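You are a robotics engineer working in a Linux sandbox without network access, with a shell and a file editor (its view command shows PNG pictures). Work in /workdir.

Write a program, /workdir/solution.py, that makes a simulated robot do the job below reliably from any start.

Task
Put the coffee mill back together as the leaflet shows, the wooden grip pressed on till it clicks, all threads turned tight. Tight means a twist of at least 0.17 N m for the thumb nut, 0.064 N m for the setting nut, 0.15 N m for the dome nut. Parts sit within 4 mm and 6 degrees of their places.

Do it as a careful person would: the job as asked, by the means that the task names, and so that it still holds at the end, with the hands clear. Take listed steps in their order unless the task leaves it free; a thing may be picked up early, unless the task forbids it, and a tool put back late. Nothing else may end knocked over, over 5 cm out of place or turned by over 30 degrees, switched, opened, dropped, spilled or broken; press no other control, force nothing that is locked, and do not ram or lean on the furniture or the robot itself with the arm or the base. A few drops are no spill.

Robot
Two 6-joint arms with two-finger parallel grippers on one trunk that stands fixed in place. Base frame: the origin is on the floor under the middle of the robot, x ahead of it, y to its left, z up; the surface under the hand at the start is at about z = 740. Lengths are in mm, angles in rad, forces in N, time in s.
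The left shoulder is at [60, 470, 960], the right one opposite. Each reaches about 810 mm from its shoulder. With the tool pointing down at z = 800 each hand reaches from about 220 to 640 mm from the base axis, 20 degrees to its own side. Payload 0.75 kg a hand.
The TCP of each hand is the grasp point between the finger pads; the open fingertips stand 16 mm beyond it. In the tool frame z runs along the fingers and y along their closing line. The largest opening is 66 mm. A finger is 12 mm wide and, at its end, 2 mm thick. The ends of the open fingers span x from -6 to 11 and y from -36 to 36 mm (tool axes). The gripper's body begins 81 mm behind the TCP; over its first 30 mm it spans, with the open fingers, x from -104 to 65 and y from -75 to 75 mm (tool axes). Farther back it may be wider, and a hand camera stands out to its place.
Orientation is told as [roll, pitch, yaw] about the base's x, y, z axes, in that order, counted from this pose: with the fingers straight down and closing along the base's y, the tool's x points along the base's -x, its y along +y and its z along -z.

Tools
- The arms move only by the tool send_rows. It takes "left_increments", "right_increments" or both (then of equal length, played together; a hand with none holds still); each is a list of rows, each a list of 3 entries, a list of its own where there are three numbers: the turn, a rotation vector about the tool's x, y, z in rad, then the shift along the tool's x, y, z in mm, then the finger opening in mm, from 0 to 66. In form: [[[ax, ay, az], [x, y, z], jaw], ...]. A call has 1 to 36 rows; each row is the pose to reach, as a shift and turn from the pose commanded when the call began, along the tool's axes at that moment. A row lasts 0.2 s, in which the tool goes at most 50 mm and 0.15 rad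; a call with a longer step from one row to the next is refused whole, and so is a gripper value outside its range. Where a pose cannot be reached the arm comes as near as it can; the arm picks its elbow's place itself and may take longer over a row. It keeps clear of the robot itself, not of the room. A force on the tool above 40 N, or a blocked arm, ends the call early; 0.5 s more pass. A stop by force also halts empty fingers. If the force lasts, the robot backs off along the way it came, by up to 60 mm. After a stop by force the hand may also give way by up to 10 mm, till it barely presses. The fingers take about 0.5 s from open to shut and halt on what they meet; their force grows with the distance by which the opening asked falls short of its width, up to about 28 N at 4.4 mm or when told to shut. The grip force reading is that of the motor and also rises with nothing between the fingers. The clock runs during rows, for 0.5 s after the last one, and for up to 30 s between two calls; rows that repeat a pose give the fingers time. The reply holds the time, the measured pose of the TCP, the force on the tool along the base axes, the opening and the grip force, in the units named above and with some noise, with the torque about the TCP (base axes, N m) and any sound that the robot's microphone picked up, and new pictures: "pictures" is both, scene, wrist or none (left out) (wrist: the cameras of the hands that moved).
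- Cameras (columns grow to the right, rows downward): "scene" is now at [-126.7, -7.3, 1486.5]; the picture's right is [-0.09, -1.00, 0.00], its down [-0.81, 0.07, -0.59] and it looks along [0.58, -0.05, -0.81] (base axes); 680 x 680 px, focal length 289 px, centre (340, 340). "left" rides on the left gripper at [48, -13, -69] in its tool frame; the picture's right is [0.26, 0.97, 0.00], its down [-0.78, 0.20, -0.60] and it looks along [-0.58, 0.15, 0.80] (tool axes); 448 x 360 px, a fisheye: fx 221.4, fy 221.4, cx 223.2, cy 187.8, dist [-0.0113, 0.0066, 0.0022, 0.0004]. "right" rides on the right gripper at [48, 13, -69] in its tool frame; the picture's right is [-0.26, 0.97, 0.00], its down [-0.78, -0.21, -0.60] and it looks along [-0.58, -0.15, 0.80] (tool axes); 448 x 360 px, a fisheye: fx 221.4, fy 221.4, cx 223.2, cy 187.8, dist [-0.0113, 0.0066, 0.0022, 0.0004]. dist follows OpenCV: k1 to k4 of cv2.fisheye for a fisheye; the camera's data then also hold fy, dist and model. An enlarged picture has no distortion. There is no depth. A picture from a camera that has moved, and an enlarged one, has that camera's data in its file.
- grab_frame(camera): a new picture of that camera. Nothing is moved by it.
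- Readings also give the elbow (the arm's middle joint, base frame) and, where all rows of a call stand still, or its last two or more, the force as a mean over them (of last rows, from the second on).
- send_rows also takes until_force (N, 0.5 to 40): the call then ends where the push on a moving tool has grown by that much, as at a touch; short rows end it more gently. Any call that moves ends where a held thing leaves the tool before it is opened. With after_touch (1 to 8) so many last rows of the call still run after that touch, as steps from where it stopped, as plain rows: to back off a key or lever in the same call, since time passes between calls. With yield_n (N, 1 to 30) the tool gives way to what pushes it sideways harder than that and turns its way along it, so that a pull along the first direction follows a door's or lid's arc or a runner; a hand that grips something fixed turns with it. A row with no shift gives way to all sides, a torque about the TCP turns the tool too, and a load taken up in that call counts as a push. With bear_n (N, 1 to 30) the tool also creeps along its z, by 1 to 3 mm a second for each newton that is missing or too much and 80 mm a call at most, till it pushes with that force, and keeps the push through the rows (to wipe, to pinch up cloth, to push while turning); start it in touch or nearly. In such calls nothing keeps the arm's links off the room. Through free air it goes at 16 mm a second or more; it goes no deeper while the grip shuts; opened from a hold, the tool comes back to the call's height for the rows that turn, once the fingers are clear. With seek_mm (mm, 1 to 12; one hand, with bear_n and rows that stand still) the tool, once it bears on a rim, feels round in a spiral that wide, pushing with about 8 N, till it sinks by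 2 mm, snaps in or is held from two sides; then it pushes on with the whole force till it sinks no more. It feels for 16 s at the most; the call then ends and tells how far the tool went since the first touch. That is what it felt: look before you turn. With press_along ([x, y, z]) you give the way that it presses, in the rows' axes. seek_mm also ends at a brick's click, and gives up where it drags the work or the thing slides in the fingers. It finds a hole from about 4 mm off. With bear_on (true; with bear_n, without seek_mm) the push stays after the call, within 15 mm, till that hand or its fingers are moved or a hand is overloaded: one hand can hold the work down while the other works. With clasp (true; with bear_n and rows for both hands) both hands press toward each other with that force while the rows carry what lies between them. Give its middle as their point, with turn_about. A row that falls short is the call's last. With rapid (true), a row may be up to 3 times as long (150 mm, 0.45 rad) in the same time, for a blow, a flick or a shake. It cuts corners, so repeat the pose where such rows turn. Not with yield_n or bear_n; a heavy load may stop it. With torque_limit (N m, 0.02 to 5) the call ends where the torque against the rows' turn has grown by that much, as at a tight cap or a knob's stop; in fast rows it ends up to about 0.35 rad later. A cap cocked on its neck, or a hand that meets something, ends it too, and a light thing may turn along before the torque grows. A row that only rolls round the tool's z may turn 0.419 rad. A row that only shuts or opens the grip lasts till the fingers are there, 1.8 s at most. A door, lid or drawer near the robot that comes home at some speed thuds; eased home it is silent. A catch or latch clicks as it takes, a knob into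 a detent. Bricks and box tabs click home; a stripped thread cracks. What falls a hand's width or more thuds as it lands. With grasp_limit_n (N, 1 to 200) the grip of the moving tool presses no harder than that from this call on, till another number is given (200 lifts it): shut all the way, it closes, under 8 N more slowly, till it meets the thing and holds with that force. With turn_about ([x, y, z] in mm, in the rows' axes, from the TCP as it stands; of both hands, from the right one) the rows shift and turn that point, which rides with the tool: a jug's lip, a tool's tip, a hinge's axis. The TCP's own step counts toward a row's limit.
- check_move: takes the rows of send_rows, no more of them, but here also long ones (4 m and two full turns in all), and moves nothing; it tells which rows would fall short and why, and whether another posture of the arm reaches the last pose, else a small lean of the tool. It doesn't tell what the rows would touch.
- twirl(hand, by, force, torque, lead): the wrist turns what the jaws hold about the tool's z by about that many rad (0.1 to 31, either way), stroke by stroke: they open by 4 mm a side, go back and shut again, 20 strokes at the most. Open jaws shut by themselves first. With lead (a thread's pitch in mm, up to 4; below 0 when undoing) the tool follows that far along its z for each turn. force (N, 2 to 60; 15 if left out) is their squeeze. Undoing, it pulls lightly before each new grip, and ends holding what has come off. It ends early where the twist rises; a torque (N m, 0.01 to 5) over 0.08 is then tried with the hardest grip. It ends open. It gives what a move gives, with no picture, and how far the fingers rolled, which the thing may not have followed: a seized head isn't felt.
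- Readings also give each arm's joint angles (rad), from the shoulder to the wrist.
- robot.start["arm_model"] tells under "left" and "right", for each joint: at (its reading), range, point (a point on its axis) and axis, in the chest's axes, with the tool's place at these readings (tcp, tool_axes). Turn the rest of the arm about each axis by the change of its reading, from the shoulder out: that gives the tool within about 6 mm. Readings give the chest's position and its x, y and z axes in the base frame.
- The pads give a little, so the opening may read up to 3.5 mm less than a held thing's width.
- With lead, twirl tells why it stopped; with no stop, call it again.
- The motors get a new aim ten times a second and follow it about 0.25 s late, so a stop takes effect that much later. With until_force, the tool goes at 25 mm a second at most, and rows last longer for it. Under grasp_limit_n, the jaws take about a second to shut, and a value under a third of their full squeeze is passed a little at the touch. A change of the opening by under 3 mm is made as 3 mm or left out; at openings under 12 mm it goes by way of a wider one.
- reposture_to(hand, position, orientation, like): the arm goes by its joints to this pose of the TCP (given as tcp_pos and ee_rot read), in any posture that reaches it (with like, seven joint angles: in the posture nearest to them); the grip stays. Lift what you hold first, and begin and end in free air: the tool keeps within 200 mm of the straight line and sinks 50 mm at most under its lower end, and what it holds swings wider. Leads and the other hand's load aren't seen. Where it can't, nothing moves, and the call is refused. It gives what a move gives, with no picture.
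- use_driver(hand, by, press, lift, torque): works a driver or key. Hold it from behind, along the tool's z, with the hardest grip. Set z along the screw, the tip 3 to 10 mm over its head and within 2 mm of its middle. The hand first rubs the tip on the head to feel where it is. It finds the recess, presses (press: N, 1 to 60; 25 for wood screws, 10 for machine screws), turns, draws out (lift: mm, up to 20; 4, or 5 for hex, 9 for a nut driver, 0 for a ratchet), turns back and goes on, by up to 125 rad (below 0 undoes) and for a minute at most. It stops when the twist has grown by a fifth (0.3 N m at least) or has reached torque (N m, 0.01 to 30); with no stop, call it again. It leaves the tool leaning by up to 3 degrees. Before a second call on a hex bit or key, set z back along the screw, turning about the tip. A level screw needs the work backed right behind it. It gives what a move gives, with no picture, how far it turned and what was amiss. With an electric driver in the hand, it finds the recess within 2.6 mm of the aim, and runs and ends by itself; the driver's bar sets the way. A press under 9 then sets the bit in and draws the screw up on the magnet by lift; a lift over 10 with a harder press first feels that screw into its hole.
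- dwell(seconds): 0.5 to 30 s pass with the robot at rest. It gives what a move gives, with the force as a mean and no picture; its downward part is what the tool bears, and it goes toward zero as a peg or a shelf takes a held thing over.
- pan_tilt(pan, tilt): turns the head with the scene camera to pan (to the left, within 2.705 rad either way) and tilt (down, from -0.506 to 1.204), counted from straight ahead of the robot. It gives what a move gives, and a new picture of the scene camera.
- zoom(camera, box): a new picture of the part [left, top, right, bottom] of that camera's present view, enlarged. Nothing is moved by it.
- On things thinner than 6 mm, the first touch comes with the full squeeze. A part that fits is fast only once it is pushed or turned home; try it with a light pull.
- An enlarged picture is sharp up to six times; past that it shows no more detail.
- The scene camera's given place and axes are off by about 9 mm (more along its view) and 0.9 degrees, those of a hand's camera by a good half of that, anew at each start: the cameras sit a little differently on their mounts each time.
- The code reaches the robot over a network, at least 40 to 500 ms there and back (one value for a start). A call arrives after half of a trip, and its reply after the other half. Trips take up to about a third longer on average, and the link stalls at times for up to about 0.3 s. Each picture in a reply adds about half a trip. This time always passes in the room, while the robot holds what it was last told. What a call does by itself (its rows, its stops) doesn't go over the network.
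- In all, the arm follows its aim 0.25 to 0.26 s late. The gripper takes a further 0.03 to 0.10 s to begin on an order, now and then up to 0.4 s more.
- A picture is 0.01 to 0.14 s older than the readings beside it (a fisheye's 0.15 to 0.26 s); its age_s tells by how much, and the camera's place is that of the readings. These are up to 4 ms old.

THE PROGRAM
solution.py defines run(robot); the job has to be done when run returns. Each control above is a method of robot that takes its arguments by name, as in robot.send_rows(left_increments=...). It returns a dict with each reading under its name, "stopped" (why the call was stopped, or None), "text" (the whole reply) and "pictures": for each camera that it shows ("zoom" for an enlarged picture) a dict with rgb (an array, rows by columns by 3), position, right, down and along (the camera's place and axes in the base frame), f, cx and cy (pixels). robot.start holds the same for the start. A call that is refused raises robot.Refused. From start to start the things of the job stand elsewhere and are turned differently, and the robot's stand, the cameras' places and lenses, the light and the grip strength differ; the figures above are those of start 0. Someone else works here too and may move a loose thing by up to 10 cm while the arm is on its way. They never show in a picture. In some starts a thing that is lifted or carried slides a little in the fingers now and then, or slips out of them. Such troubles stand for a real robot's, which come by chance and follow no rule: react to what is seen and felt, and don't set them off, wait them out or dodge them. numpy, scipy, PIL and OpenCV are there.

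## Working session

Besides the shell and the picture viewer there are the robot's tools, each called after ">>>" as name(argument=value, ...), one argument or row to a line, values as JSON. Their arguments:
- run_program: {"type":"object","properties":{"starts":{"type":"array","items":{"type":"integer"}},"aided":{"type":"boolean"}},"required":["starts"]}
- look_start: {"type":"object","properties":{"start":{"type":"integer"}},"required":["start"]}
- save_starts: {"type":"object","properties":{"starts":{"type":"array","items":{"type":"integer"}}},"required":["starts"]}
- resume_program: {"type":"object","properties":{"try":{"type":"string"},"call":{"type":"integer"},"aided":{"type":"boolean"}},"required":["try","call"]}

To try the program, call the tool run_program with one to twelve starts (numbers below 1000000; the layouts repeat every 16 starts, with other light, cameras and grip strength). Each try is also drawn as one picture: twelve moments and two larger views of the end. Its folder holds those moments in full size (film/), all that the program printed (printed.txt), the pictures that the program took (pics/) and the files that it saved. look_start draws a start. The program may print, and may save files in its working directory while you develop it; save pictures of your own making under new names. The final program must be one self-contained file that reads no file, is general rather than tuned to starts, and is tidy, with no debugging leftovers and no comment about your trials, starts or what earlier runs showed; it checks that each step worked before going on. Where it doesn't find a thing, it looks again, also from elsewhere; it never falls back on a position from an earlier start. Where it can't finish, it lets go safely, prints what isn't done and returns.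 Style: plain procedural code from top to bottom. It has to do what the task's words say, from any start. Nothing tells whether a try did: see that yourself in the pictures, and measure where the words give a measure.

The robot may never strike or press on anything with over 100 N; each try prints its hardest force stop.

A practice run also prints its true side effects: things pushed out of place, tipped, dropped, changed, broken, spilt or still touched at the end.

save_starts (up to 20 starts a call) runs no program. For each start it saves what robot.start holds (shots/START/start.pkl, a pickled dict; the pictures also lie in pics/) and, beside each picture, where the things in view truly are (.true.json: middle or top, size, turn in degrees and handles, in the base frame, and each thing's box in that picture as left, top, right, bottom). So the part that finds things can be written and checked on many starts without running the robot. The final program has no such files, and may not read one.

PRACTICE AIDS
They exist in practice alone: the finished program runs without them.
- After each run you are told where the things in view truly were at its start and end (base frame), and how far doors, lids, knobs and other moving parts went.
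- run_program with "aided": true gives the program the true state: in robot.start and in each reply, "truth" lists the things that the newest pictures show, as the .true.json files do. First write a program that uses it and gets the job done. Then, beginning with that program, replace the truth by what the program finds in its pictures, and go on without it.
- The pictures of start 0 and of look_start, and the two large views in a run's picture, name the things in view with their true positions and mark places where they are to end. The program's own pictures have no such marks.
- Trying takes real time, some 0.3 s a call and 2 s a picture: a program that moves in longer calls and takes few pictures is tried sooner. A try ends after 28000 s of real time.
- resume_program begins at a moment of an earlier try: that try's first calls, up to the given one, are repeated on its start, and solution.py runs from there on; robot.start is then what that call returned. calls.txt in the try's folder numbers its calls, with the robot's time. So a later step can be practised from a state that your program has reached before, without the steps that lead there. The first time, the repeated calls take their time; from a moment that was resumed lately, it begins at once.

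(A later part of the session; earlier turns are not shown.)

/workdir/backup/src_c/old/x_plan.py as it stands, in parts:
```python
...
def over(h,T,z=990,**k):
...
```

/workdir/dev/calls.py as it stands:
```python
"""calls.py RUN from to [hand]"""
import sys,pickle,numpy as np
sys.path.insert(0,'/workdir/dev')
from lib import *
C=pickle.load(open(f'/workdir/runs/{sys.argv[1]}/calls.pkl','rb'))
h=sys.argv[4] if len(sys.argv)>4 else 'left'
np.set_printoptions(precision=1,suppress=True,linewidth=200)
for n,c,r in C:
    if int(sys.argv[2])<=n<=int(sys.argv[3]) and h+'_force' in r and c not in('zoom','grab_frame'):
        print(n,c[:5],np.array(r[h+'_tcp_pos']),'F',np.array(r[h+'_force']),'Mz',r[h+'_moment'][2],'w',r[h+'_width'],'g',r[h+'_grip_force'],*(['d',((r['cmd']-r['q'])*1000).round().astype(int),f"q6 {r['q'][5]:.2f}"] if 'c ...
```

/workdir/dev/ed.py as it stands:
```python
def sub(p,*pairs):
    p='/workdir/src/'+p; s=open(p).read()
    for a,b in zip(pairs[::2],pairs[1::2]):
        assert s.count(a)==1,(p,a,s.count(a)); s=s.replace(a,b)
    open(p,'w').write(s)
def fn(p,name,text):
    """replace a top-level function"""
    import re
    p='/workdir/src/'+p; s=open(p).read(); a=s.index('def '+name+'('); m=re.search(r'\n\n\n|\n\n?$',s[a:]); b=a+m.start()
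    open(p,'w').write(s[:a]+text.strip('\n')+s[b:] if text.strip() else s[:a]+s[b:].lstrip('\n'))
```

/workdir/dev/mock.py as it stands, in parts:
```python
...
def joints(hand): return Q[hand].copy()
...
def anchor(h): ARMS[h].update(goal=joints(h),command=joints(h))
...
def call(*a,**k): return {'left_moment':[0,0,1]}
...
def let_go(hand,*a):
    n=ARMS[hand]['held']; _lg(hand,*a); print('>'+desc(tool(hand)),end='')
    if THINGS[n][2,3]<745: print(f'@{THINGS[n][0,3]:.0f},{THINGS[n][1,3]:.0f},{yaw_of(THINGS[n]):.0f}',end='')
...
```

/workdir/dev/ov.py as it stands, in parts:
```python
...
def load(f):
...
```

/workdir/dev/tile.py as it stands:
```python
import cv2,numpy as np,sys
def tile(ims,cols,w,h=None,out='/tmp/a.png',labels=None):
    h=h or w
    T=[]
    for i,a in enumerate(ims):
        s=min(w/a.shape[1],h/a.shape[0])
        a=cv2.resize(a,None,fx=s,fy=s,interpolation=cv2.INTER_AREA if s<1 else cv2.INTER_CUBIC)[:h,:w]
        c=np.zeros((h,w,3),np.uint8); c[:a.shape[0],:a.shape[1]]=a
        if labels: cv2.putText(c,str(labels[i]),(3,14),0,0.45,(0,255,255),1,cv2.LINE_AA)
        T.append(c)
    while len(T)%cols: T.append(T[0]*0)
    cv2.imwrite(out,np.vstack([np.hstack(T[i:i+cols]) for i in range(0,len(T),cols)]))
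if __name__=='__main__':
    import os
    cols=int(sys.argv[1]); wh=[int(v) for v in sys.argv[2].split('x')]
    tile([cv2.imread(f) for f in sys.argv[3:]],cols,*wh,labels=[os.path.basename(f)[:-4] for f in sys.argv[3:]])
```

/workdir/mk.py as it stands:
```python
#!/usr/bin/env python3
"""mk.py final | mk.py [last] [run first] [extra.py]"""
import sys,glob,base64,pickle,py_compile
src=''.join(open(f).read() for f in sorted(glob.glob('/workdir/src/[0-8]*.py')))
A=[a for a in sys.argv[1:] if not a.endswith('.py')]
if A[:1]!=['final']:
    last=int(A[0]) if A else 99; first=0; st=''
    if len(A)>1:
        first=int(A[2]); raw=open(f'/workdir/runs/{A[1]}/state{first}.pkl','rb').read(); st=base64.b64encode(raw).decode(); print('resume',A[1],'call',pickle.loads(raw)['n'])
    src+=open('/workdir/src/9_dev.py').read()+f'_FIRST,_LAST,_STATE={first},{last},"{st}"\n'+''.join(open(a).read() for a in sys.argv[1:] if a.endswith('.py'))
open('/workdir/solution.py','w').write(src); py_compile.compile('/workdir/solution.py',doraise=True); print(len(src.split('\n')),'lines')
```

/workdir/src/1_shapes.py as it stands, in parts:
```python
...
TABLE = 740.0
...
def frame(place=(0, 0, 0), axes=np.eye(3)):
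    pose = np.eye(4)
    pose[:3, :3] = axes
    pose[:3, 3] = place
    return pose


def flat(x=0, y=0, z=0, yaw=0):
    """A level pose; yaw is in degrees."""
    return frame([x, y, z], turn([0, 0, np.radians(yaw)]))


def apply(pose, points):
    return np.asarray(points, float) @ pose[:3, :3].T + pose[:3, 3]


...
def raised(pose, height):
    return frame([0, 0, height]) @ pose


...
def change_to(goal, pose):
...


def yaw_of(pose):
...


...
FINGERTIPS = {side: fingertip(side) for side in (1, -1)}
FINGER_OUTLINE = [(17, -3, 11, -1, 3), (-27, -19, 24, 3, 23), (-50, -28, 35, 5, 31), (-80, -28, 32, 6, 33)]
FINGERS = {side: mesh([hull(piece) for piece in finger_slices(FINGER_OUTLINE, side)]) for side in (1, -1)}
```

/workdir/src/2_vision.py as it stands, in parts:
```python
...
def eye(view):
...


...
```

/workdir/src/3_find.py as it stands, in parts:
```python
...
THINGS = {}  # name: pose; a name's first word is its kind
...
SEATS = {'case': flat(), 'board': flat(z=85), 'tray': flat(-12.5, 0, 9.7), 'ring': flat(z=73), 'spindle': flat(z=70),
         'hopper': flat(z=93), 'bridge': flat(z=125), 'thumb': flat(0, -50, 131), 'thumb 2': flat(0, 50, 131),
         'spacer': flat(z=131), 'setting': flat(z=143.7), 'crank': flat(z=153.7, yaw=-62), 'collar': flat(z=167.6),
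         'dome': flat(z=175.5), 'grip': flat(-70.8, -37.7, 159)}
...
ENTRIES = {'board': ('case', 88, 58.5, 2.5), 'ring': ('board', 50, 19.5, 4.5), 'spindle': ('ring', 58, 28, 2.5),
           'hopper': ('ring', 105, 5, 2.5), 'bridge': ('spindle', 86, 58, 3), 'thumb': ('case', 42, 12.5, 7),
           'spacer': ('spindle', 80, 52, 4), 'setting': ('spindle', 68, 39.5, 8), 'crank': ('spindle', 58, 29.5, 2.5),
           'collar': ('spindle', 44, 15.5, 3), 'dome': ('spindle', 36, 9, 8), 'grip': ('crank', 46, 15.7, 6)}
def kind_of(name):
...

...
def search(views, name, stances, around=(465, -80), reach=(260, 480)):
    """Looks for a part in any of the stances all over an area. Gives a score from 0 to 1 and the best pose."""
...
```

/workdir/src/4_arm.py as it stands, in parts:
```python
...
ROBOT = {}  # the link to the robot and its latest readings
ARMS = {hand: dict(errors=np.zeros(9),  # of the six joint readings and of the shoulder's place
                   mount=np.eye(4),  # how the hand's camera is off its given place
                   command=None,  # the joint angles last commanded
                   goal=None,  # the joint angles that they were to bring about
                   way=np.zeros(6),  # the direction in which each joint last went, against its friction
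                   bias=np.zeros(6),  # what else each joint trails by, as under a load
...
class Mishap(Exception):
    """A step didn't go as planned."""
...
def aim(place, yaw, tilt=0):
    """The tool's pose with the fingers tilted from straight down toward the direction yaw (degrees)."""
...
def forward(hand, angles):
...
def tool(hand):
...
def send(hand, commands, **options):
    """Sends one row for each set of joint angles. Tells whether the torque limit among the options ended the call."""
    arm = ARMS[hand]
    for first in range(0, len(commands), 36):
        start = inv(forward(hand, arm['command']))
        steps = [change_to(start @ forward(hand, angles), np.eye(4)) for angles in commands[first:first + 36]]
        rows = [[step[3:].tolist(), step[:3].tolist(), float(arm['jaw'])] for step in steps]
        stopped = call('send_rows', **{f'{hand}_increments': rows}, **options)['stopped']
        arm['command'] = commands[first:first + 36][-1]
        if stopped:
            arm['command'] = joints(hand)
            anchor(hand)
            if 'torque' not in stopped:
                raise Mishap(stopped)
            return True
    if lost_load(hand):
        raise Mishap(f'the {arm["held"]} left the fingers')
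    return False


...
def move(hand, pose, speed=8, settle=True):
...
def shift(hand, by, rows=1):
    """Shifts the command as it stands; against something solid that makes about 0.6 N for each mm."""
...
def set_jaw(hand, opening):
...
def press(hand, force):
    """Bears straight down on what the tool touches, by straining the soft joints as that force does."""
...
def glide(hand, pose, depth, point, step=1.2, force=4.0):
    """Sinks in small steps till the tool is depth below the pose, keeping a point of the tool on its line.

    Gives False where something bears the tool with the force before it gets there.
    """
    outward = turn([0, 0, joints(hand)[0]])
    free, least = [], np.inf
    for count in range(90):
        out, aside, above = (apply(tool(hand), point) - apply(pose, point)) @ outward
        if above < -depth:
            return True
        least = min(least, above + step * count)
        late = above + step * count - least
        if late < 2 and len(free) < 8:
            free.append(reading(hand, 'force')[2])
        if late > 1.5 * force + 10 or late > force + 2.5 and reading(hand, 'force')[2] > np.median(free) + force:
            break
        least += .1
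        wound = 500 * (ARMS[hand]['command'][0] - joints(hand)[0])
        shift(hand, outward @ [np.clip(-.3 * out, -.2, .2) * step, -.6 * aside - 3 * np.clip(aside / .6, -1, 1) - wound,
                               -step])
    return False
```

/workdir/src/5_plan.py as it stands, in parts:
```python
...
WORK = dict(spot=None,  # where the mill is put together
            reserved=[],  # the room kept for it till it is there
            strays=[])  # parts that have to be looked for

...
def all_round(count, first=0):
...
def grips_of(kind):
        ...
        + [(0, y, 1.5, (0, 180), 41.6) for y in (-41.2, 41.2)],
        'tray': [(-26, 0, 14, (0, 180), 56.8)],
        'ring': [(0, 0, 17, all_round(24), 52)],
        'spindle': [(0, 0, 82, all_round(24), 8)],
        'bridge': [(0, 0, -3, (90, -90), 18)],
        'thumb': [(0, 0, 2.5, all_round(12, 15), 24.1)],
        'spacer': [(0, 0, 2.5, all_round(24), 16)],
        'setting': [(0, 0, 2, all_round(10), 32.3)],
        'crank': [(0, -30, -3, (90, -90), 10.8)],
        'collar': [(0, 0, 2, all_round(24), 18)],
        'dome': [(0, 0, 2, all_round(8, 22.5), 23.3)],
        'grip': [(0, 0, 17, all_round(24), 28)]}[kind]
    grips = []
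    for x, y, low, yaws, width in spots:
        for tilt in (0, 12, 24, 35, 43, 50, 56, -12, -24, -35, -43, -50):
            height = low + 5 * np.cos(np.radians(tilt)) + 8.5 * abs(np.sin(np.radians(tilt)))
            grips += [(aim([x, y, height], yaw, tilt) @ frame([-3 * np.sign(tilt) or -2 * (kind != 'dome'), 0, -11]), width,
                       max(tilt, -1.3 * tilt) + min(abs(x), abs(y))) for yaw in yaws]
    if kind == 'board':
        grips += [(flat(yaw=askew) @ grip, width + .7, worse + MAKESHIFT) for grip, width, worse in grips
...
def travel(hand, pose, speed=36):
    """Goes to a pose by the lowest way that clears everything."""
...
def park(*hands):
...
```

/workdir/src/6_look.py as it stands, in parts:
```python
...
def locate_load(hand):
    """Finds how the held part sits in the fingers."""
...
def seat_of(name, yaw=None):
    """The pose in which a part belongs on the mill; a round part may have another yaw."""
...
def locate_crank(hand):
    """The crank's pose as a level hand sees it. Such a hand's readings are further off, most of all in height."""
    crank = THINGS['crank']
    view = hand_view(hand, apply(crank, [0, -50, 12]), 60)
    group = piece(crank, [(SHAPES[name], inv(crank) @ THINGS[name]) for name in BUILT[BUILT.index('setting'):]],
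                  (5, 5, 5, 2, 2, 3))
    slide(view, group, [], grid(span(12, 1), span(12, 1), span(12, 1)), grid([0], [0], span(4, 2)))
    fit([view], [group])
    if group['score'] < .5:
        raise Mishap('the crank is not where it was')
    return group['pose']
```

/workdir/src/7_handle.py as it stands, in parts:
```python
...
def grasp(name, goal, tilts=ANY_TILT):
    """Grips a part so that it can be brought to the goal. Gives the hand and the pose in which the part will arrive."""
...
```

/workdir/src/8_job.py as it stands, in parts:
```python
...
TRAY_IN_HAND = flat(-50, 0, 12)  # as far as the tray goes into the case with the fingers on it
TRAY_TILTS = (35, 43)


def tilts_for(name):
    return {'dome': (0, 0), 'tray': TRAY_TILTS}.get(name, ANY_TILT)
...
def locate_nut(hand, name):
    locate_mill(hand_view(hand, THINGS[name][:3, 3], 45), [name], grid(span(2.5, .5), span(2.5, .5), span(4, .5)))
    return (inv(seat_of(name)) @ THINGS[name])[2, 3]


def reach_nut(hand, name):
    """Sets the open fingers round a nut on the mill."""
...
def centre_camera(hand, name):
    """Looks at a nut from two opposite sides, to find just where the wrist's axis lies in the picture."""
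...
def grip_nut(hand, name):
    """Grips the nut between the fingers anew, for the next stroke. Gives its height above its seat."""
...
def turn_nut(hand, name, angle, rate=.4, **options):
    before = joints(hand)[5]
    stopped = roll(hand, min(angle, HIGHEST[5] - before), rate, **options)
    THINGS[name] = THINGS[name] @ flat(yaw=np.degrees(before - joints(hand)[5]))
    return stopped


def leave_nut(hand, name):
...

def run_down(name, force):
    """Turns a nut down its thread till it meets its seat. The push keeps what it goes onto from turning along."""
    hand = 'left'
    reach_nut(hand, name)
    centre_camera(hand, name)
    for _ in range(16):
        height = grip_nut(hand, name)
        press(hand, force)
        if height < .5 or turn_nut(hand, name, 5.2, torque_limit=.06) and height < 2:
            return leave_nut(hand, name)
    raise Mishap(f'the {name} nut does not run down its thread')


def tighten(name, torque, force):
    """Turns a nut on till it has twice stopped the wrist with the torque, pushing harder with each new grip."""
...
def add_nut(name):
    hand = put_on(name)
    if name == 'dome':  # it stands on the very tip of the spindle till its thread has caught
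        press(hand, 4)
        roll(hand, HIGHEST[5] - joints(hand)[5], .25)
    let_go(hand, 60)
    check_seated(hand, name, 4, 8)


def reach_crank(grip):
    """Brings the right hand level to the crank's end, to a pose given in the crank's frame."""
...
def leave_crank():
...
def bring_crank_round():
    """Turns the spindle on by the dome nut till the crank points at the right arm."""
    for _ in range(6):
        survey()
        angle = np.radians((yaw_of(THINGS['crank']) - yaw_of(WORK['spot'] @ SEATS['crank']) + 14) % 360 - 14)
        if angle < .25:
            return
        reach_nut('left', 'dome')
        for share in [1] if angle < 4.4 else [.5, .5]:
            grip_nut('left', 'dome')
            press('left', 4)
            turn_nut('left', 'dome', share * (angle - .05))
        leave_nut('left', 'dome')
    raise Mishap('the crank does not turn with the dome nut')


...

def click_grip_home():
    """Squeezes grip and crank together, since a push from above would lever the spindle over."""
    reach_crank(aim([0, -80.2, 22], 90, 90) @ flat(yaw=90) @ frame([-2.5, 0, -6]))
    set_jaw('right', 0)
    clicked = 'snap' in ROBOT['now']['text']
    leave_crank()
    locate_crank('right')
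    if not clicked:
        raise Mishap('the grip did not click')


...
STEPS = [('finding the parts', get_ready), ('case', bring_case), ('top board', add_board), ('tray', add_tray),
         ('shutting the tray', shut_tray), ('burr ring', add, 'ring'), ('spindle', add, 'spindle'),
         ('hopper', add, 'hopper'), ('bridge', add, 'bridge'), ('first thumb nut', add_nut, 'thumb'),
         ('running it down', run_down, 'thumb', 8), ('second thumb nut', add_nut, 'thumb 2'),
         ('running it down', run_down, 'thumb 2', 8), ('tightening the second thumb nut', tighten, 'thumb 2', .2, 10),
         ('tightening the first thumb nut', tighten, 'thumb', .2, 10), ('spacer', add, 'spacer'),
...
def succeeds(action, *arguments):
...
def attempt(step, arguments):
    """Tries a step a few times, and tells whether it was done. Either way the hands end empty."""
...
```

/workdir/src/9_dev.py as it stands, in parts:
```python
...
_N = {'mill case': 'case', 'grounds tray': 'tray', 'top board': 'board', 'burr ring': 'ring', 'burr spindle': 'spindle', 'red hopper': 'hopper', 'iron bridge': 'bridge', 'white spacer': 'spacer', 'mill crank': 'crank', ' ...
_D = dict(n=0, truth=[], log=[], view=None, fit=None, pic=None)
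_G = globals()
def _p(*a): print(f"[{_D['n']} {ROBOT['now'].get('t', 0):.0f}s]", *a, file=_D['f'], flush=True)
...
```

```bash
cd /workdir && python3 dev/nuts.py 048_start24 540 830 thumb bridge hopper case | cut -c1-210; cat dev/nuts.py; grep -A1 "^\[\(55[6-9]\|56[0-9]\|57[0-9]\|59[0-5]\) .* mill" runs/048_start24/log.txt | cut -c1-200; python3 dev/ov.py 048_start24:055?_mill 048_start24:05[679]?_mill 048_start24:07[57]?_mill
```

```text
557 milcas 272,10,812.0 y2.0 | redhop 271,8,849.0 y-42.0 | irobri 271,10,868.0 y-178.0 | thunut 394,150,746.0 y-121.0 | thunut 322,12,879.0 y-78.0 | brires 472,-210,745.0 y-112.0
566 milcas 273,10,812.0 y2.0 | redhop 271,8,849.0 y-42.0 | irobri 273,9,868.0 y-179.0 | thunut 394,150,746.0 y-121.0 | thunut 323,11,879.0 y11.0 | brires 472,-210,745.0 y-112.0
577 milcas 275,8,812.0 y0.0 | redhop 273,6,849.0 y-44.0 | irobri 275,7,868.0 y180.0 | thunut 394,150,746.0 y-121.0 | thunut 325,8,878.0 y100.0 | brires 472,-210,745.0 y-112.0
594 milcas 276,8,812.0 y0.0 | redhop 274,6,849.0 y-44.0 | irobri 276,7,868.0 y-180.0 | thunut 394,150,746.0 y-121.0 | thunut 326,8,877.0 y-168.0 | brires 472,-210,745.0 y-112.0
606 milcas 276,8,812.0 y0.0 | redhop 275,6,850.0 y-44.0 | irobri 277,8,869.0 y180.0 | thunut 394,150,746.0 y-121.0 | thunut 326,8,877.0 y45.0
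618 milcas 276,8,812.0 y0.0 | redhop 275,6,850.0 y-44.0 | irobri 277,8,869.0 y180.0 | thunut 236,-8,921.0 y-91.0 | thunut 326,8,877.0 y45.0 | brires 472,-210,745.0 y-112.0
619 milcas 276,8,812.0 y0.0 | redhop 275,6,850.0 y-44.0 | irobri 277,8,869.0 y180.0 | thunut 236,-8,921.0 y-91.0 | thunut 326,8,877.0 y45.0 | brires 472,-210,745.0 y-112.0
640 milcas 276,8,812.0 y0.0 | redhop 275,6,850.0 y-44.0 | irobri 277,8,869.0 y-180.0 | thunut 226,9,883.0 y-91.0 | thunut 326,8,877.0 y45.0 | brires 472,-210,745.0 y-112.0
642 milcas 276,8,812.0 y0.0 | redhop 275,6,850.0 y-44.0 | irobri 277,8,869.0 y-180.0 | thunut 226,9,883.0 y-91.0 | thunut 326,8,877.0 y45.0 | brires 472,-210,745.0 y-112.0
660 milcas 276,8,812.0 y0.0 | redhop 275,6,850.0 y-44.0 | irobri 277,8,869.0 y-180.0 | thunut 226,9,883.0 y-91.0 | thunut 326,8,877.0 y45.0 | brires 472,-210,745.0 y-112.0
662 milcas 276,8,812.0 y0.0 | redhop 275,6,850.0 y-44.0 | irobri 277,8,869.0 y-180.0 | thunut 226,9,883.0 y-91.0 | thunut 326,8,877.0 y45.0 | brires 472,-210,745.0 y-112.0
666 milcas 276,8,812.0 y0.0 | redhop 275,6,850.0 y-44.0 | irobri 277,8,869.0 y-180.0 | thunut 226,9,883.0 y-91.0 | thunut 326,8,877.0 y45.0 | brires 472,-210,745.0 y-112.0
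686 milcas 277,8,812.0 y0.0 | redhop 275,6,850.0 y-43.0 | irobri 278,7,869.0 y-180.0 | thunut 227,8,883.0 y2.0 | thunut 327,8,877.0 y46.0 | brires 472,-210,745.0 y-112.0
697 milcas 276,8,812.0 y0.0 | redhop 275,6,850.0 y-44.0 | irobri 277,8,869.0 y-180.0 | thunut 226,8,882.0 y91.0 | thunut 326,8,877.0 y45.0 | brires 472,-210,745.0 y-112.0
706 milcas 276,8,812.0 y0.0 | redhop 275,6,850.0 y-44.0 | irobri 277,8,869.0 y-180.0 | thunut 226,8,881.0 y-180.0 | thunut 326,8,877.0 y45.0 | brires 472,-210,745.0 y-112.0
715 milcas 276,8,812.0 y0.0 | redhop 275,7,850.0 y-45.0 | irobri 277,8,869.0 y179.0 | thunut 226,8,880.0 y-89.0 | thunut 326,8,877.0 y45.0 | brires 472,-210,745.0 y-112.0
737 milcas 276,8,812.0 y0.0 | redhop 275,7,850.0 y-45.0 | irobri 277,8,869.0 y179.0 | thunut 226,8,880.0 y-140.0 | thunut 326,8,877.0 y45.0 | brires 472,-210,745.0 y-112.0
750 milcas 277,8,812.0 y0.0 | redhop 275,7,850.0 y-45.0 | irobri 278,8,869.0 y179.0 | thunut 227,8,880.0 y-153.0 | thunut 327,8,877.0 y46.0 | brires 472,-210,745.0 y-112.0
770 milcas 277,8,812.0 y0.0 | redhop 275,7,850.0 y-45.0 | irobri 278,8,869.0 y179.0 | thunut 227,8,880.0 y-153.0 | thunut 327,8,877.0 y46.0 | brires 472,-210,745.0 y-112.0
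786 milcas 277,7,812.0 y0.0 | redhop 276,6,850.0 y-45.0 | irobri 278,8,869.0 y179.0 | thunut 227,7,880.0 y-149.0 | thunut 327,8,877.0 y46.0 | brires 472,-210,745.0 y-112.0
806 milcas 277,7,812.0 y0.0 | redhop 276,6,850.0 y-45.0 | irobri 278,8,869.0 y179.0 | thunut 227,7,880.0 y-149.0 | thunut 327,8,877.0 y46.0 | brires 472,-210,745.0 y-112.0
825 milcas 278,7,812.0 y0.0 | redhop 277,6,850.0 y-45.0 | irobri 279,7,869.0 y179.0 | thunut 228,7,880.0 y-150.0 | thunut 328,7,877.0 y31.0
"""nuts.py RUN from to kind: true turn of nuts against their rods at each picture"""
import sys,pickle,numpy as np
C=pickle.load(open(f'/workdir/runs/{sys.argv[1]}/calls.pkl','rb'))
a,b=int(sys.argv[2]),int(sys.argv[3]); kinds=sys.argv[4:]
for n,c,r in C:
    if a<=n<=b and r.get('truth'):
        T=r['truth']
        print(n,' | '.join(f"{t['name'].split()[0][:3]}{t['name'].split()[-1][:3]} {t['centre'][0]:.0f},{t['centre'][1]:.0f},{t['centre'][2]:.1f} y{t['yaw']}" for t in T if any(k in t['name'] for k in kinds)))
[557 823s] mill [ 1.3  0.1  0.2 -0.  -0.1 -0.5] cas 0.46/8 boa 0.88/68 tra 0.00/0 rin 0.88/99 spi 0.72/34 hop 0.94/116 bri 0.92/122 thu 0.96/160
[557 823s]    . case [271.3  11.6 740. ] y93 ERR[-1.6  1.9  0. ] dy1.4 t0.7/0
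--
[566 838s] mill [ 1.5  1.3 -2.6  0.4 -0.6 -1.5] cas 0.54/8 boa 0.81/65 tra 0.00/0 rin 0.79/81 spi 0.79/34 hop 0.84/116 bri 0.85/131 thu 0.95/160
[566 838s]    . case [272.8  12.9 737.3] y92 ERR[-1.8  2.8 -2.6] dy-0.2 t1.3/0
--
[577 856s] mill [ 1.9 -1.2  0.1  0.5  0.4 -1.8] cas 0.55/6 boa 0.88/61 tra 0.00/0 rin 0.83/78 spi 0.74/33 hop 0.89/105 bri 0.81/140 thu 0.93/159
[577 856s]    . case [274.7  11.7 737.4] y90 ERR[-1.5  3.1 -2.6] dy0.1 t1.1/0
--
[594 879s] mill [-0.7 -0.5  0.7 -0.1  0.7 -0. ] cas 0.60/10 boa 0.88/69 tra 0.00/0 rin 0.91/88 spi 0.80/30 hop 0.92/122 bri 0.87/113 thu 0.96/159
[594 879s]    . case [273.9  11.2 738.1] y90 ERR[-2.3  2.7 -1.9] dy0.0 t0.4/0
(448, 448, 3) 6
```

View /tmp/a.png

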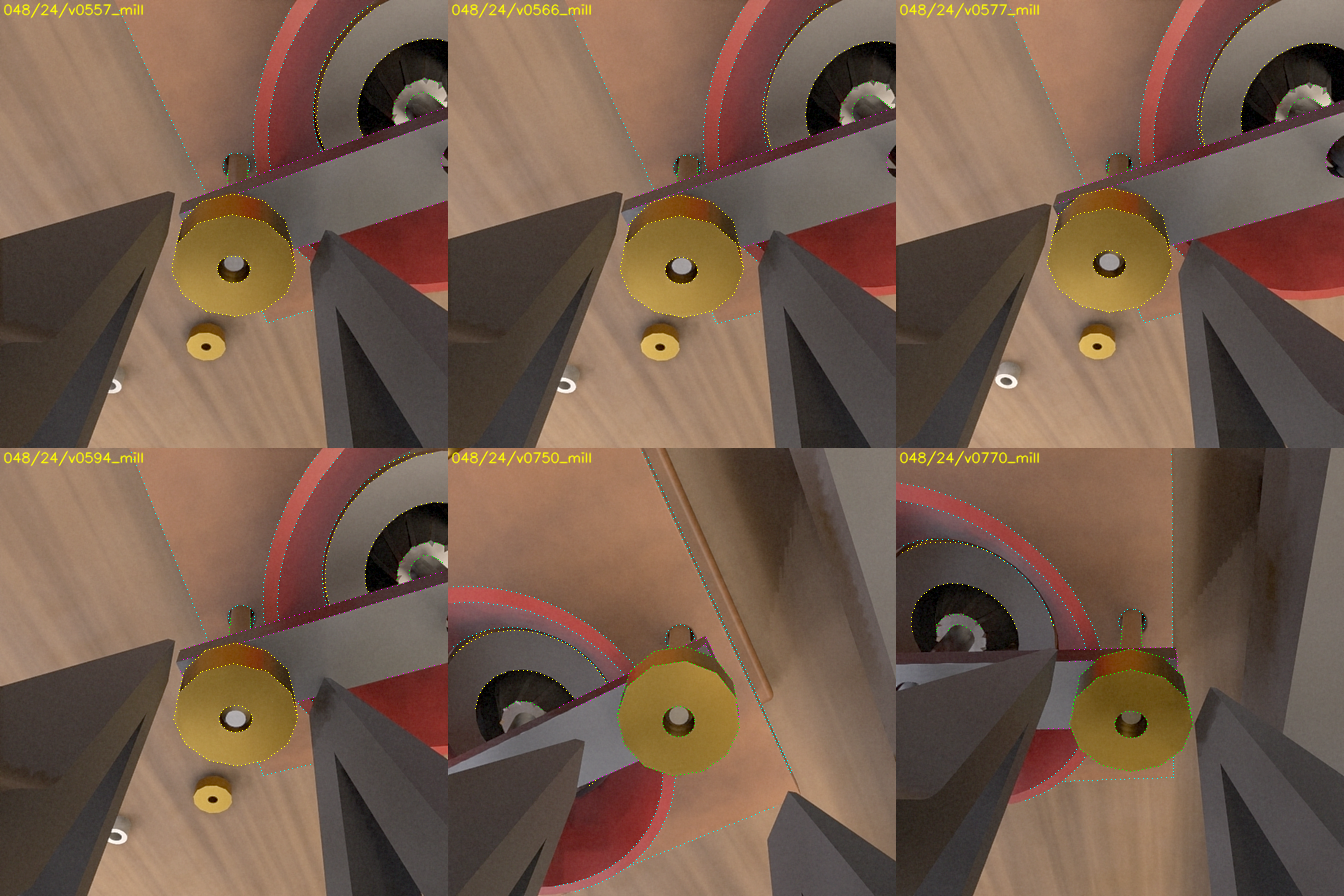

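```bash
cd /workdir/dev && cat > cnt.py <<'E'
"""cnt.py RUNGLOB: turns per nut until first stop / total, heights"""
from lib import *
import re
for run in sorted(glob.glob('/workdir/runs/%s*'%sys.argv[1])):
    C={n:r for n,c,r in pickle.load(open(run+'/calls.pkl','rb'))}
    tot={}; name=None; H={}
    L=open(run+'/log.txt').read().split('\n')
    for i,l in enumerate(L):
        m=re.match(r'\[\d+ \d+s\]    \. (thumb 2|thumb|setting|dome) ',l)
        if m: name=m[1]
        g=re.match(r'\[(\d+).*grip_nut h=(\S+)',l)
        if g: q=C[int(g[1])]['q'][5]; H.setdefault(name,[]).append(f"{tot.get(name,0):.1f}:{float(g[2]):.1f}")
        m=re.match(r'\[(\d+).*turn (\w+) q6 (\S+)',l)
        if m:
            tot[name]=tot.get(name,0)+(float(m[3])-q)/6.283; q=float(m[3])
            if m[2]=='True': H[name].append(f'!{tot[name]:.2f}')
    for k in H:
        if not sys.argv[2:] or k[:3] in sys.argv[2:]: print(k.ljust(7),run[-2:],' '.join(H[k]))
E
python3 cnt.py 048 | sort
```

```text
dome    18 0.0:5.7 0.7:4.6 1.5:3.8 2.2:2.9 3.0:2.0 3.7:1.0 4.5:0.0 4.5:0.1 4.9:-0.2 5.3:-0.2 5.5:-0.1 !5.56 !5.65 !5.68
dome    19 0.0:5.7 0.7:4.8 1.5:3.8 2.2:2.8 3.0:1.9 3.7:1.0 4.5:0.0 4.5:0.4 5.1:-0.4 5.4:-0.3 5.5:-0.2 !5.54 !5.65 !5.66
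dome    27 0.0:5.5 0.7:4.5 1.5:3.6 2.2:2.7 3.0:1.8 3.7:1.1 4.5:0.4 4.5:0.0 4.9:-0.2 5.2:-0.2 5.5:-0.2 !5.56 !5.65 !5.67
dome    28 0.0:6.0 0.7:5.0 1.5:3.9 2.2:3.1 3.0:2.2 3.7:1.2 4.5:0.3 4.5:0.6 5.0:0.2 5.3:0.1 5.4:0.1 5.5:0.1 !5.54 !5.63 !5.64
dome    30 0.0:5.7 0.7:5.0 1.5:4.0 2.2:3.0 3.0:2.3 3.7:1.2 4.5:0.2 4.5:0.6 5.1:-0.2 5.4:-0.3 5.5:-0.1 !5.52 !5.62 !5.63
setting 18 0.0:7.6 0.7:6.8 1.5:6.0 2.4:4.9 3.2:3.8 4.0:2.9 4.8:1.9 5.6:0.9 6.4:0.3 6.4:0.2 !6.45 !6.46 !6.47
setting 19 0.0:7.6 0.8:6.6 1.6:5.7 2.4:4.6 3.2:3.6 4.0:2.7 4.8:1.6 5.6:0.7 6.5:0.1 6.5:0.0 !6.55 !6.56 !6.57
setting 24 0.0:7.1 0.8:6.2 1.6:5.1 2.4:4.1 3.2:5.3 4.0:2.3 4.7:1.3 5.5:0.4 5.5:0.3 !6.07 6.3:-0.3 !6.87 !6.88 !6.88
setting 26 0.0:7.7 0.8:6.8 1.6:5.6 2.4:4.5 3.2:3.5 4.0:2.6 4.8:1.7 5.6:0.9 !6.31 6.3:0.3 !6.38 !6.39 !6.41
setting 27 0.0:7.7 0.7:6.8 1.5:5.9 2.4:5.0 3.1:4.1 4.0:3.1 4.8:1.9 5.5:1.1 6.3:0.6 7.1:0.6 7.9:0.5 8.8:0.5 !9.46 9.5:0.4 !9.59 9.8:0.6 !9.86 !9.91 !9.94
setting 28 0.0:7.7 0.7:6.9 1.6:5.9 2.4:4.9 3.1:4.0 3.9:3.0 4.7:2.0 5.5:1.1 6.3:0.3 6.3:0.3 !6.32 !6.33 !6.34
setting 30 0.0:7.7 0.7:6.8 1.5:6.0 2.3:5.1 3.1:4.0 3.8:3.2 4.6:2.5 5.3:1.2 6.1:0.3 6.1:0.3 !6.35 !6.38 !6.40
thumb   18 0.0:6.1 0.8:5.8 1.6:5.2 2.3:4.4 3.1:3.8 3.9:3.1 4.6:2.5 5.4:1.9 6.2:1.0 !6.30 6.3:0.2 !6.30 !6.30 !6.30
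thumb   19 0.0:6.2 0.8:5.4 1.6:4.9 2.4:4.1 3.1:3.2 3.9:2.8 4.6:3.5 5.4:2.2 6.1:1.1 !6.46 6.5:0.2 !6.48 !6.66 !6.67
thumb   24 0.0:6.1 0.8:4.8 1.6:3.8 2.4:3.1 3.1:2.5 3.9:1.6 4.6:2.6 5.4:2.3 6.1:1.2 !6.54 6.5:0.1 !6.55 !6.56 !6.56
thumb   26 0.0:5.8 0.7:5.0 1.5:3.9 2.3:5.0 3.1:4.1 3.8:3.0 4.6:1.9 5.4:1.0 6.1:-0.2 6.1:0.2 !6.16 !6.18 !6.19
thumb   27 0.0:6.3 0.8:5.5 1.6:4.8 2.3:4.2 3.1:3.4 3.9:2.8 4.6:2.1 5.4:1.3 6.2:0.4 6.2:0.6 !6.22 !6.24 !6.24
thumb   28 0.0:5.7 0.8:4.9 1.6:4.3 2.3:3.5 3.1:2.9 3.8:2.2 4.6:1.7 5.4:0.9 6.2:0.2 6.2:-0.1 !6.18 !6.19 !6.20
thumb   30 0.0:6.6 0.8:5.4 1.5:4.6 2.4:4.0 3.1:3.0 3.9:2.2 4.6:1.4 5.4:0.8 6.1:0.1 6.1:0.7 !6.11 !6.17 !6.17
thumb 2 18 0.0:5.8 0.8:4.9 1.6:4.2 2.3:3.4 3.1:2.9 3.8:2.0 !4.55 4.5:1.1 5.3:0.7 !5.90 6.1:0.6 !6.08 !6.17 !6.22
thumb 2 19 0.0:5.7 0.8:4.0 1.6:3.2 2.3:2.4 3.1:1.5 3.9:1.1 !4.50 4.5:0.8 !4.61 4.8:0.8 !4.84 5.1:0.8 !5.07 5.3:0.7 !5.30 !5.38 !5.52
thumb 2 24 0.0:4.7 0.7:3.8 1.5:3.1 2.2:2.4 3.0:2.2 !3.14 3.1:1.7 !3.16 3.2:1.4 !3.16 !3.21 !3.21
thumb 2 26 0.0:6.1 0.7:5.3 1.6:4.5 2.3:3.8 3.1:3.1 3.8:2.5 4.6:1.8 5.3:0.9 !6.01 6.0:0.7 !6.02 !6.18 !6.19
thumb 2 27 0.0:6.6 0.8:5.8 1.5:5.0 2.3:4.3 3.1:3.5 3.8:2.9 4.6:2.0 5.4:1.2 !6.13 6.1:0.1 !6.17 !6.22 !6.23
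thumb 2 28 0.0:7.2 0.7:6.2 1.5:5.2 2.3:4.3 3.0:3.5 3.8:2.6 4.6:1.8 5.3:0.8 6.1:0.8 !6.18 6.2:0.3 !6.19 !6.19 !6.20
thumb 2 30 0.0:6.3 0.7:5.5 1.5:4.9 2.2:3.9 3.0:3.2 3.7:2.6 4.5:1.6 5.2:1.1 !5.78 5.8:0.3 !5.81 !6.03 !6.05
```

```bash
cd /workdir && cp -r src backup/src_d && cd dev && cat > t10.py <<'E'
from lib import *
import re
np.set_printoptions(precision=1,suppress=True,linewidth=220)
for run in sorted(glob.glob('/workdir/runs/048*')):
    L=open(run+'/log.txt').read()
    if 'step 11' not in L: continue
    a,b=[int(re.search(r'\[(\d+) \d+s\] ======== step %d '%k,L)[1]) for k in (10,11)]
    H=[]
    for f in sorted(glob.glob(run+'/v*mill.pkl')):
        if a<int(f.split('/v')[-1][:4])<b:
            P=pickle.load(open(f,'rb'))['pieces']; H.append([(inv(P[i]['pose'])@P[-1]['pose'])[2,3]-z for i,z in((0,131),(6,6))])
    H=np.array(H).T; print(run[-2:],H[0],H[1])
E
python3 t10.py; grep -h "robot's body" -B2 ../runs/045_start9/log.txt | cut -c1-220; for s in 19 27 28; do n=$(grep snap ../runs/048_start$s/log.txt | sed 's/\[\([0-9]*\) .*/\1/'); python3 calls.py 048_start$s $((n-1)) $((n+1)) right; done; python3 calls.py 048_start28 1636 1638 right
```

```text
18 [6.4 6.2 6.  6.1 5.8 5.2 4.4 3.8 3.1 2.4 1.9 1. ] [6.3 6.1 6.2 6.2 5.9 5.1 4.1 3.3 2.8 2.  1.4 0.6]
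19 [6.5 5.9 6.2 6.2 5.4 4.9 4.1 3.3 2.8 3.5 2.2 1.1] [6.4 5.9 6.1 6.3 5.4 4.7 3.9 3.2 2.4 2.2 1.2 0.7]
24 [6.3 6.2 6.1 6.1 4.8 3.8 3.1 2.5 1.6 2.6 2.3 1.2] [6.2 6.2 6.2 6.2 5.2 4.2 3.6 2.8 1.6 1.6 1.1 0.5]
26 [ 5.9  5.7  5.7  5.8  5.   3.9  5.   4.1  3.   1.9  1.  -0.2] [ 6.   5.6  6.1  6.1  5.2  4.1  4.2  3.4  2.4  1.5  0.6 -0.4]
27 [6.2 6.2 6.1 6.3 5.5 4.8 4.2 3.4 2.8 2.1 1.3 0.4] [6.4 6.2 6.3 6.4 5.4 4.8 4.  3.1 2.6 2.1 1.3 0.1]
28 [6.1 5.8 5.7 5.7 4.9 4.3 3.5 2.9 2.2 1.7 0.9 0.2] [5.8 5.9 5.9 5.9 5.1 4.5 3.8 3.1 2.3 1.8 0.9 0.3]
30 [6.  6.2 6.7 6.6 5.4 4.6 3.9 3.  2.2 1.4 0.8 0.2] [6.2 6.1 6.4 6.5 5.6 4.8 4.2 2.9 2.2 1.6 0.9 0.4]
[211 351s]    . case [259.3  25.1 738.4] y91 ERR[ 0.2 -2.3 -1.6] dy0.6 t0.5/0
[211 351s]    . tray [260.4 -24.2 748.7] y89 ERR[ 0.3 -2.6 -1.6] dy0.2 t0.5/0
[219 367s] NEWS send_rows ["right hand out of reach, approached as far as the arm can: row 3 (row 3: the arm would meet the robot's body; short by 4.0 mm and 0.0 rad)"]
1825 send_ [308.7 -72.1 902.2] F [ 1.  -1.  -0.4] Mz 0.07 w 65.9 g 0.0 d [  3 -18  -6  10   2  -2] q6 -0.95 
1826 send_ [308.8 -72.  901.9] F [-0.3  1.1 -0.6] Mz -0.02 w 43.7 g 23.0 d [  3 -18  -5  11   4   0] q6 -0.95 
1827 send_ [308.6 -72.1 902.3] F [ 0.2 -0.5  0.1] Mz -0.02 w 65.5 g 0.1 d [  3 -18  -5  11   2   0] q6 -0.95 
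1726 send_ [301.7 -52.4 912.7] F [ 1.1 -0.2 -0.5] Mz 0.11 w 66.0 g 0.2 d [ -5 -24  -6  20   0   0] q6 -1.10 
1727 send_ [301.5 -52.4 912.8] F [ 0.8 -0.7 -0.2] Mz 0.07 w 43.4 g 23.8 d [ -5 -25  -7  18  -2   1] q6 -1.10 
1728 send_ [301.1 -52.6 912.4] F [-0.2 -1.  -0.6] Mz 0.05 w 66.0 g 0.0 d [ -5 -24  -6  24  -1  -1] q6 -1.10 
1616 send_ [316.5 -65.1 919.8] F [ 1.5  1.1 -1.7] Mz -0.03 w 65.9 g 0.1 d [ -1 -17  -6  -2   0   0] q6 -0.98 
1617 send_ [316.3 -65.1 919.8] F [-0.2  0.5  0.3] Mz -0.02 w 43.2 g 28.1 d [ -1 -17  -5   0   0  -2] q6 -0.98 
1618 send_ [316.3 -65.1 919.8] F [-0.5  0.2  0.9] Mz -0.02 w 65.9 g 0.0 d [ -1 -17  -5   0   0  -2] q6 -0.98 
1636 send_ [316.1 -66.9 918.6] F [ 1.2 -0.4  0. ] Mz -0.02 w 65.9 g 0.1 d [  1 -18  -6   7  10   0] q6 -0.99 
1637 send_ [316.5 -66.9 919.2] F [ 2.2  0.  -0.7] Mz 0.07 w 43.5 g 27.9 d [  2 -19  -5   4   7   0] q6 -0.99 
1638 send_ [316.6 -66.8 919. ] F [ 1.1  0.  -1.6] Mz 0.09 w 65.9 g 0.1 d [  1 -19  -6   2   8   1] q6 -0.99 
```

```bash
cd /workdir
cat > /tmp/e.py <<'E'
exec(open('/workdir/dev/ed.py').read())
sub('1_shapes.py',"FINGER_OUTLINE = [(17, -3, 11, -1, 3), (-27, -19, 24, 3, 23), (-50, -28, 35, 5, 31), (-80, -28, 32, 6, 33)]",
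 "FINGER_OUTLINE = [(17, -3, 11, -1, 3), (-27, -19, 24, 3.5, 23), (-50, -28, 33, 6.3, 31), (-80, -28, 31, 7, 33)]")
sub('3_find.py',"'crank': flat(z=153.7, yaw=-62)","'crank': flat(z=153.7)")
sub('5_plan.py',"'crank': [(0, -30, -3, (90, -90), 10.8)],","'crank': [(0, 0, 2, (60, 90, 120, -60, -90, -120), 19.2)],",
 "'grip': [(0, 0, 17, all_round(24), 28)]","'grip': [(0, 0, 19, all_round(24), 28)]",
 "            strays=[])  # parts that have to be looked for","            strays=[],  # parts that have to be looked for\n            turned={})  # how far each nut has been turned")
sub('4_arm.py',"    free, least = [], np.inf\n","    free, least, before, push = [], np.inf, np.inf, 3\n",
"""        wound = 500 * (ARMS[hand]['command'][0] - joints(hand)[0])
        shift(hand, outward @ [np.clip(-.3 * out, -.2, .2) * step, -.6 * aside - 3 * np.clip(aside / .6, -1, 1) - wound,
                               -step])
""","""        push = min(6, push + .7) if abs(aside) > 1 and abs(aside - before) < .25 else 3  # the shoulder sticks
        before, wound = aside, 500 * (ARMS[hand]['command'][0] - joints(hand)[0])
        shift(hand, outward @ [np.clip(-.3 * out, -.2, .2) * step,
                               -.6 * aside - push * np.clip(aside / .6, -1, 1) - wound, -step])
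""",
"""        stopped = call('send_rows', **{f'{hand}_increments': rows}, **options)['stopped']
        arm['command'] = commands[first:first + 36][-1]
        if stopped:
            arm['command'] = joints(hand)
            anchor(hand)
            if 'torque' not in stopped:
                raise Mishap(stopped)
            return True
""","""        reply = call('send_rows', **{f'{hand}_increments': rows}, **options)
        arm['command'] = commands[first:first + 36][-1]
        if reply['stopped'] or 'out of reach' in reply['text']:
            arm['command'] = joints(hand)
            anchor(hand)
        if reply['stopped']:
            if 'torque' not in reply['stopped']:
                raise Mishap(reply['stopped'])
            return True
""")
sub('8_job.py',"""    return (inv(seat_of(name)) @ THINGS[name])[2, 3]

""","""    return (inv(THINGS['bridge']) @ THINGS[name] + SEATS['bridge'] - SEATS[name])[2, 3]

""",
"""    THINGS[name] = THINGS[name] @ flat(yaw=np.degrees(before - joints(hand)[5]))
""","""    THINGS[name] = THINGS[name] @ flat(yaw=np.degrees(before - joints(hand)[5]))
    WORK['turned'][name] += joints(hand)[5] - before
""",
"""    let_go(hand, 60)
""","""    let_go(hand, 60)
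    WORK['turned'][name] = 0
""",
"yaw_of(WORK['spot'] @ SEATS['crank'])","CRANK_YAW",
"TRAY_TILTS = (35, 43)\n","TRAY_TILTS = (35, 43)\nCRANK_YAW = 28  # at which the crank points at the right arm\nFREE_TURNS = {'thumb': 5.3, 'setting': 5.4, 'dome': 4.4}  # of each nut, till it is just short of its seat\n")
fn('8_job.py','run_down','''
def run_down(name, force):
    """Turns a nut down its thread till it nears its seat. The push keeps what it goes onto from turning along."""
    hand = 'left'
    reach_nut(hand, name)
    centre_camera(hand, name)
    for _ in range(16):
        height = grip_nut(hand, name)
        press(hand, force)
        stopped = turn_nut(hand, name, 5.2, torque_limit=.06)
        if height < 3.2 and (stopped or WORK['turned'][name] > 2 * np.pi * FREE_TURNS[kind_of(name)]):
            return leave_nut(hand, name)
    raise Mishap(f'the {name} nut does not run down its thread')
''')
fn('8_job.py','click_grip_home','''
def click_grip_home():
    """Squeezes grip and crank together, since a push from above would lever the spindle over."""
    reach_crank(aim([0, -80.2, 22], 90, 90) @ flat(yaw=90) @ frame([-2.5, 0, -6]))
    home = 42 < set_jaw('right', 0) < 44.5 or 'snap' in ROBOT['now']['text']
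    leave_crank()
    if not home:
        raise Mishap('the grip did not click')
''')
sub('6_look.py',"if group['score'] < .5:","if group['score'] < .35:")
E
python3 /tmp/e.py; cat dev/mock.py
```

```text
"""Logic test with a perfect robot."""
import sys; exec(open('/workdir/dev/lib.py').read())
LAY=pickle.load(open('/workdir/dev/layouts.pkl','rb'))
CLK=[0,0]
for h,a in pickle.load(open('/workdir/runs/044_start0/state1.pkl','rb'))['ARMS'].items(): ARMS[h]['lens']=a['lens']
def desc(T): return f"az{np.degrees(np.arctan2(T[1,1],T[0,1]))-90:.0f}/t{-np.degrees(np.arcsin(T[2,0])):.0f}"
Q={}
def joints(hand): return Q[hand].copy()
def reading(hand,what): return {'width':ARMS[hand]['jaw'] or WID[0],'force':[0,0,0],'moment':[0,0,1]}[what]
WID=[0]
def lag(h,q): return np.zeros(6)
def anchor(h): ARMS[h].update(goal=joints(h),command=joints(h))
def send(hand,commands,**k):
    P=[forward(hand,q) for q in [ARMS[hand]['command'],*commands]]
    for a,b,q in zip(P,P[1:],commands):
        d=change_to(b,a)
        if norm(d[:3])>50 or norm(d[3:])>.15 and norm(d[:3])>.01: print('  ROW TOO LONG',d)
    Cq=np.array(commands)
    if Cq[:,1].max()>1.41 or Cq[:,2].min()<.25 or Cq[:,4].min()<.15 or np.abs(Cq[:,5]).max()>2.85 or np.abs(Cq[:,3]).max()>2.6: print('  LIMIT',hand,Cq.min(0),Cq.max(0))
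    ARMS[hand]['command']=Q[hand]=commands[-1]; CLK[0]+=len(commands)*.2+.8; CLK[1]+=1
    dots=obstacles(ARMS[hand]['held'],CUR[0])[::2]
    g=min(min(gaps(p,reading(hand,'width'),dots)) for p in P[::2]) if CHECK else 9
    if 'torque_limit' in k: Q[hand][5]=0; return True
    if g<1: print('  NEAR',hand,CUR[0],round(g,1),P[-1][:3,3])
CHECK='c' in sys.argv; CUR=[None]
def hand_view(*a): CLK[0]+=4
def locate(*a): CLK[0]+=4; return True
def locate_load(*a): CLK[0]+=4
def locate_crank(*a): return THINGS['crank']
def survey(): park(*ARMS)
def locate_mill(v,*a):
    for n in BUILT: THINGS[n]=raised(seat_of(n),2.1*(kind_of(n) in FLATS and len(a)>1 and a[1][0,2]>3))
    return {n:dict(score=1,seen=100,pose=THINGS[n]) for n in BUILT}
def call(*a,**k): return {'left_moment':[0,0,1]}
ROBOT['now']={'text':'snap'}
_v=vantage
def vantage(hand,pose,marks):
    r=_v(hand,pose,marks); print('v',(r-pose)[:3,3].round().astype(int),end=''); return r
_take=take
def take(hand,name,grip,width):
    CUR[0]=name; WID[0]=width-1; print(f' {name}:{hand[0]}:{desc(THINGS[name]@grip)}',end=''); _take(hand,name,grip,width)
_lg=let_go
def let_go(hand,*a):
    n=ARMS[hand]['held']; _lg(hand,*a); print('>'+desc(tool(hand)),end='')
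    if THINGS[n][2,3]<745: print(f'@{THINGS[n][0,3]:.0f},{THINGS[n][1,3]:.0f},{yaw_of(THINGS[n]):.0f}',end='')
for s in [int(a) for a in sys.argv[1:] if a.isdigit()] or range(16):
    t=time.time(); CLK[:]=0,0; THINGS.clear(); THINGS.update(from_truth(LAY[s])); BUILT[:]=['case']
    for i,n in enumerate(n for n in SEATS if n not in THINGS): THINGS[n]=flat(330+50*i,-430,TABLE); print('(no',n,')',end='')
    THINGS['rest'] = THINGS['board'] @ flat(z=-10); THINGS['rest 2'] = THINGS['bridge'] @ flat(-27, 0, -10)
    for h in ARMS: Q[h]=inverse(h,aim([340,390*np.sign(SHOULDERS[h][1]),1020],0)); anchor(h); ARMS[h].update(held=None,jaw=66)
    print('==',s,end='')
    try:
        for _,f,*a in STEPS[1:]: f(*a)
    except Mishap as e: print('\n   MISHAP',e)
    print(f'\n   sim {CLK[0]:.0f}s calls {CLK[1]} cpu {time.time()-t:.0f}')
```

```bash
cd /workdir && cat > dev/x_drop.py <<'E'

def _main(robot):
    rng = np.random.default_rng(int(abs(robot.start['left_tcp_pos'][0]) * 10))
    for _, f in STEPS[:2]: attempt(f, [])
    out = []
    for tilt in (35, 43, 49):
        for y in (-170, -80):
            for yaw in (90, 100):
                step = change_to(inv(forward('right', ARMS['right']['command'])) @ aim([225, y, 786], yaw, tilt), np.eye(4))
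                mid = change_to(inv(forward('right', ARMS['right']['command'])) @ aim([300, y, 786], yaw, tilt), np.eye(4))
                _p('CHECK', tilt, y, yaw, robot.check_move(right_increments=[[s[3:].tolist(), s[:3].tolist(), 56] for s in (mid, step)])['text'][:250].replace('\n', ' ')); _D['n'] += 1
    old = call
    for name in ['grip', 'crank', 'bridge', 'spindle', 'ring', 'hopper', 'thumb', 'thumb 2', 'spacer', 'setting', 'collar', 'dome', 'board']:
        try:
            goal = THINGS['case'] @ SEATS[name]
            hand, end = grasp(name, raised(goal, 5), tilts_for(name))
            move(hand, raised(tool(hand), 40), 10)
            if name in ('grip', 'crank'): locate_load(hand)
            def dropping(control, **k):
                if control == 'send_rows':
                    rows = k[hand + '_increments']; i = int(rng.random() * .5 * len(rows)); rows[i:] = [[a, b, 66] for a, b, _ in rows[i:]]
                    _D['h'] = apply(forward(hand, ARMS[hand]['command']), rows[i][1])[2] - (ARMS[hand]['origin'] @ ARMS[hand]['grip'])[2, 3]
                    ARMS[hand].update(jaw=66, held=None); _G['call'] = old
                return old(control, **k)
            _G['call'] = dropping
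            travel(hand, raised(end, ENTRIES[kind_of(name)][1]) @ ARMS[hand]['grip'], 30)
            park(hand); call('grab_frame', camera='scene')
            T = [t for t in _D['truth'] if _N.get(t['name']) == kind_of(name)]
            if kind_of(name) == 'thumb': T = [t for t in T if norm(THINGS['thumb' if name != 'thumb' else 'thumb 2'][:2, 3] - t['centre'][:2]) > 15]
            if T:
                t = T[0]; out.append(f"{name[:3]} h{_D['h']:.0f} z{t['foot_top_z'][0]-740:.0f} t{t.get('tilt')}"); _p('DROP', name, _D['h'], THINGS[name][:3, 3], t)
                THINGS[name] = flat(*t['centre'][:2], TABLE, t['yaw'] + 90) @ flat(0, 39 * (name == 'crank'))
            else: out.append(name[:3] + ' gone'); THINGS[name] = flat(900, 0, TABLE)
        except Mishap as e:
            out.append(f'{name}: {e}'); _D['mis'] = 0; _G['call'] = old; succeeds(recover); WORK['strays'].clear()
    print('; '.join(out))
E
./mk.py dev/x_drop.py
```

```text
1962 lines
```

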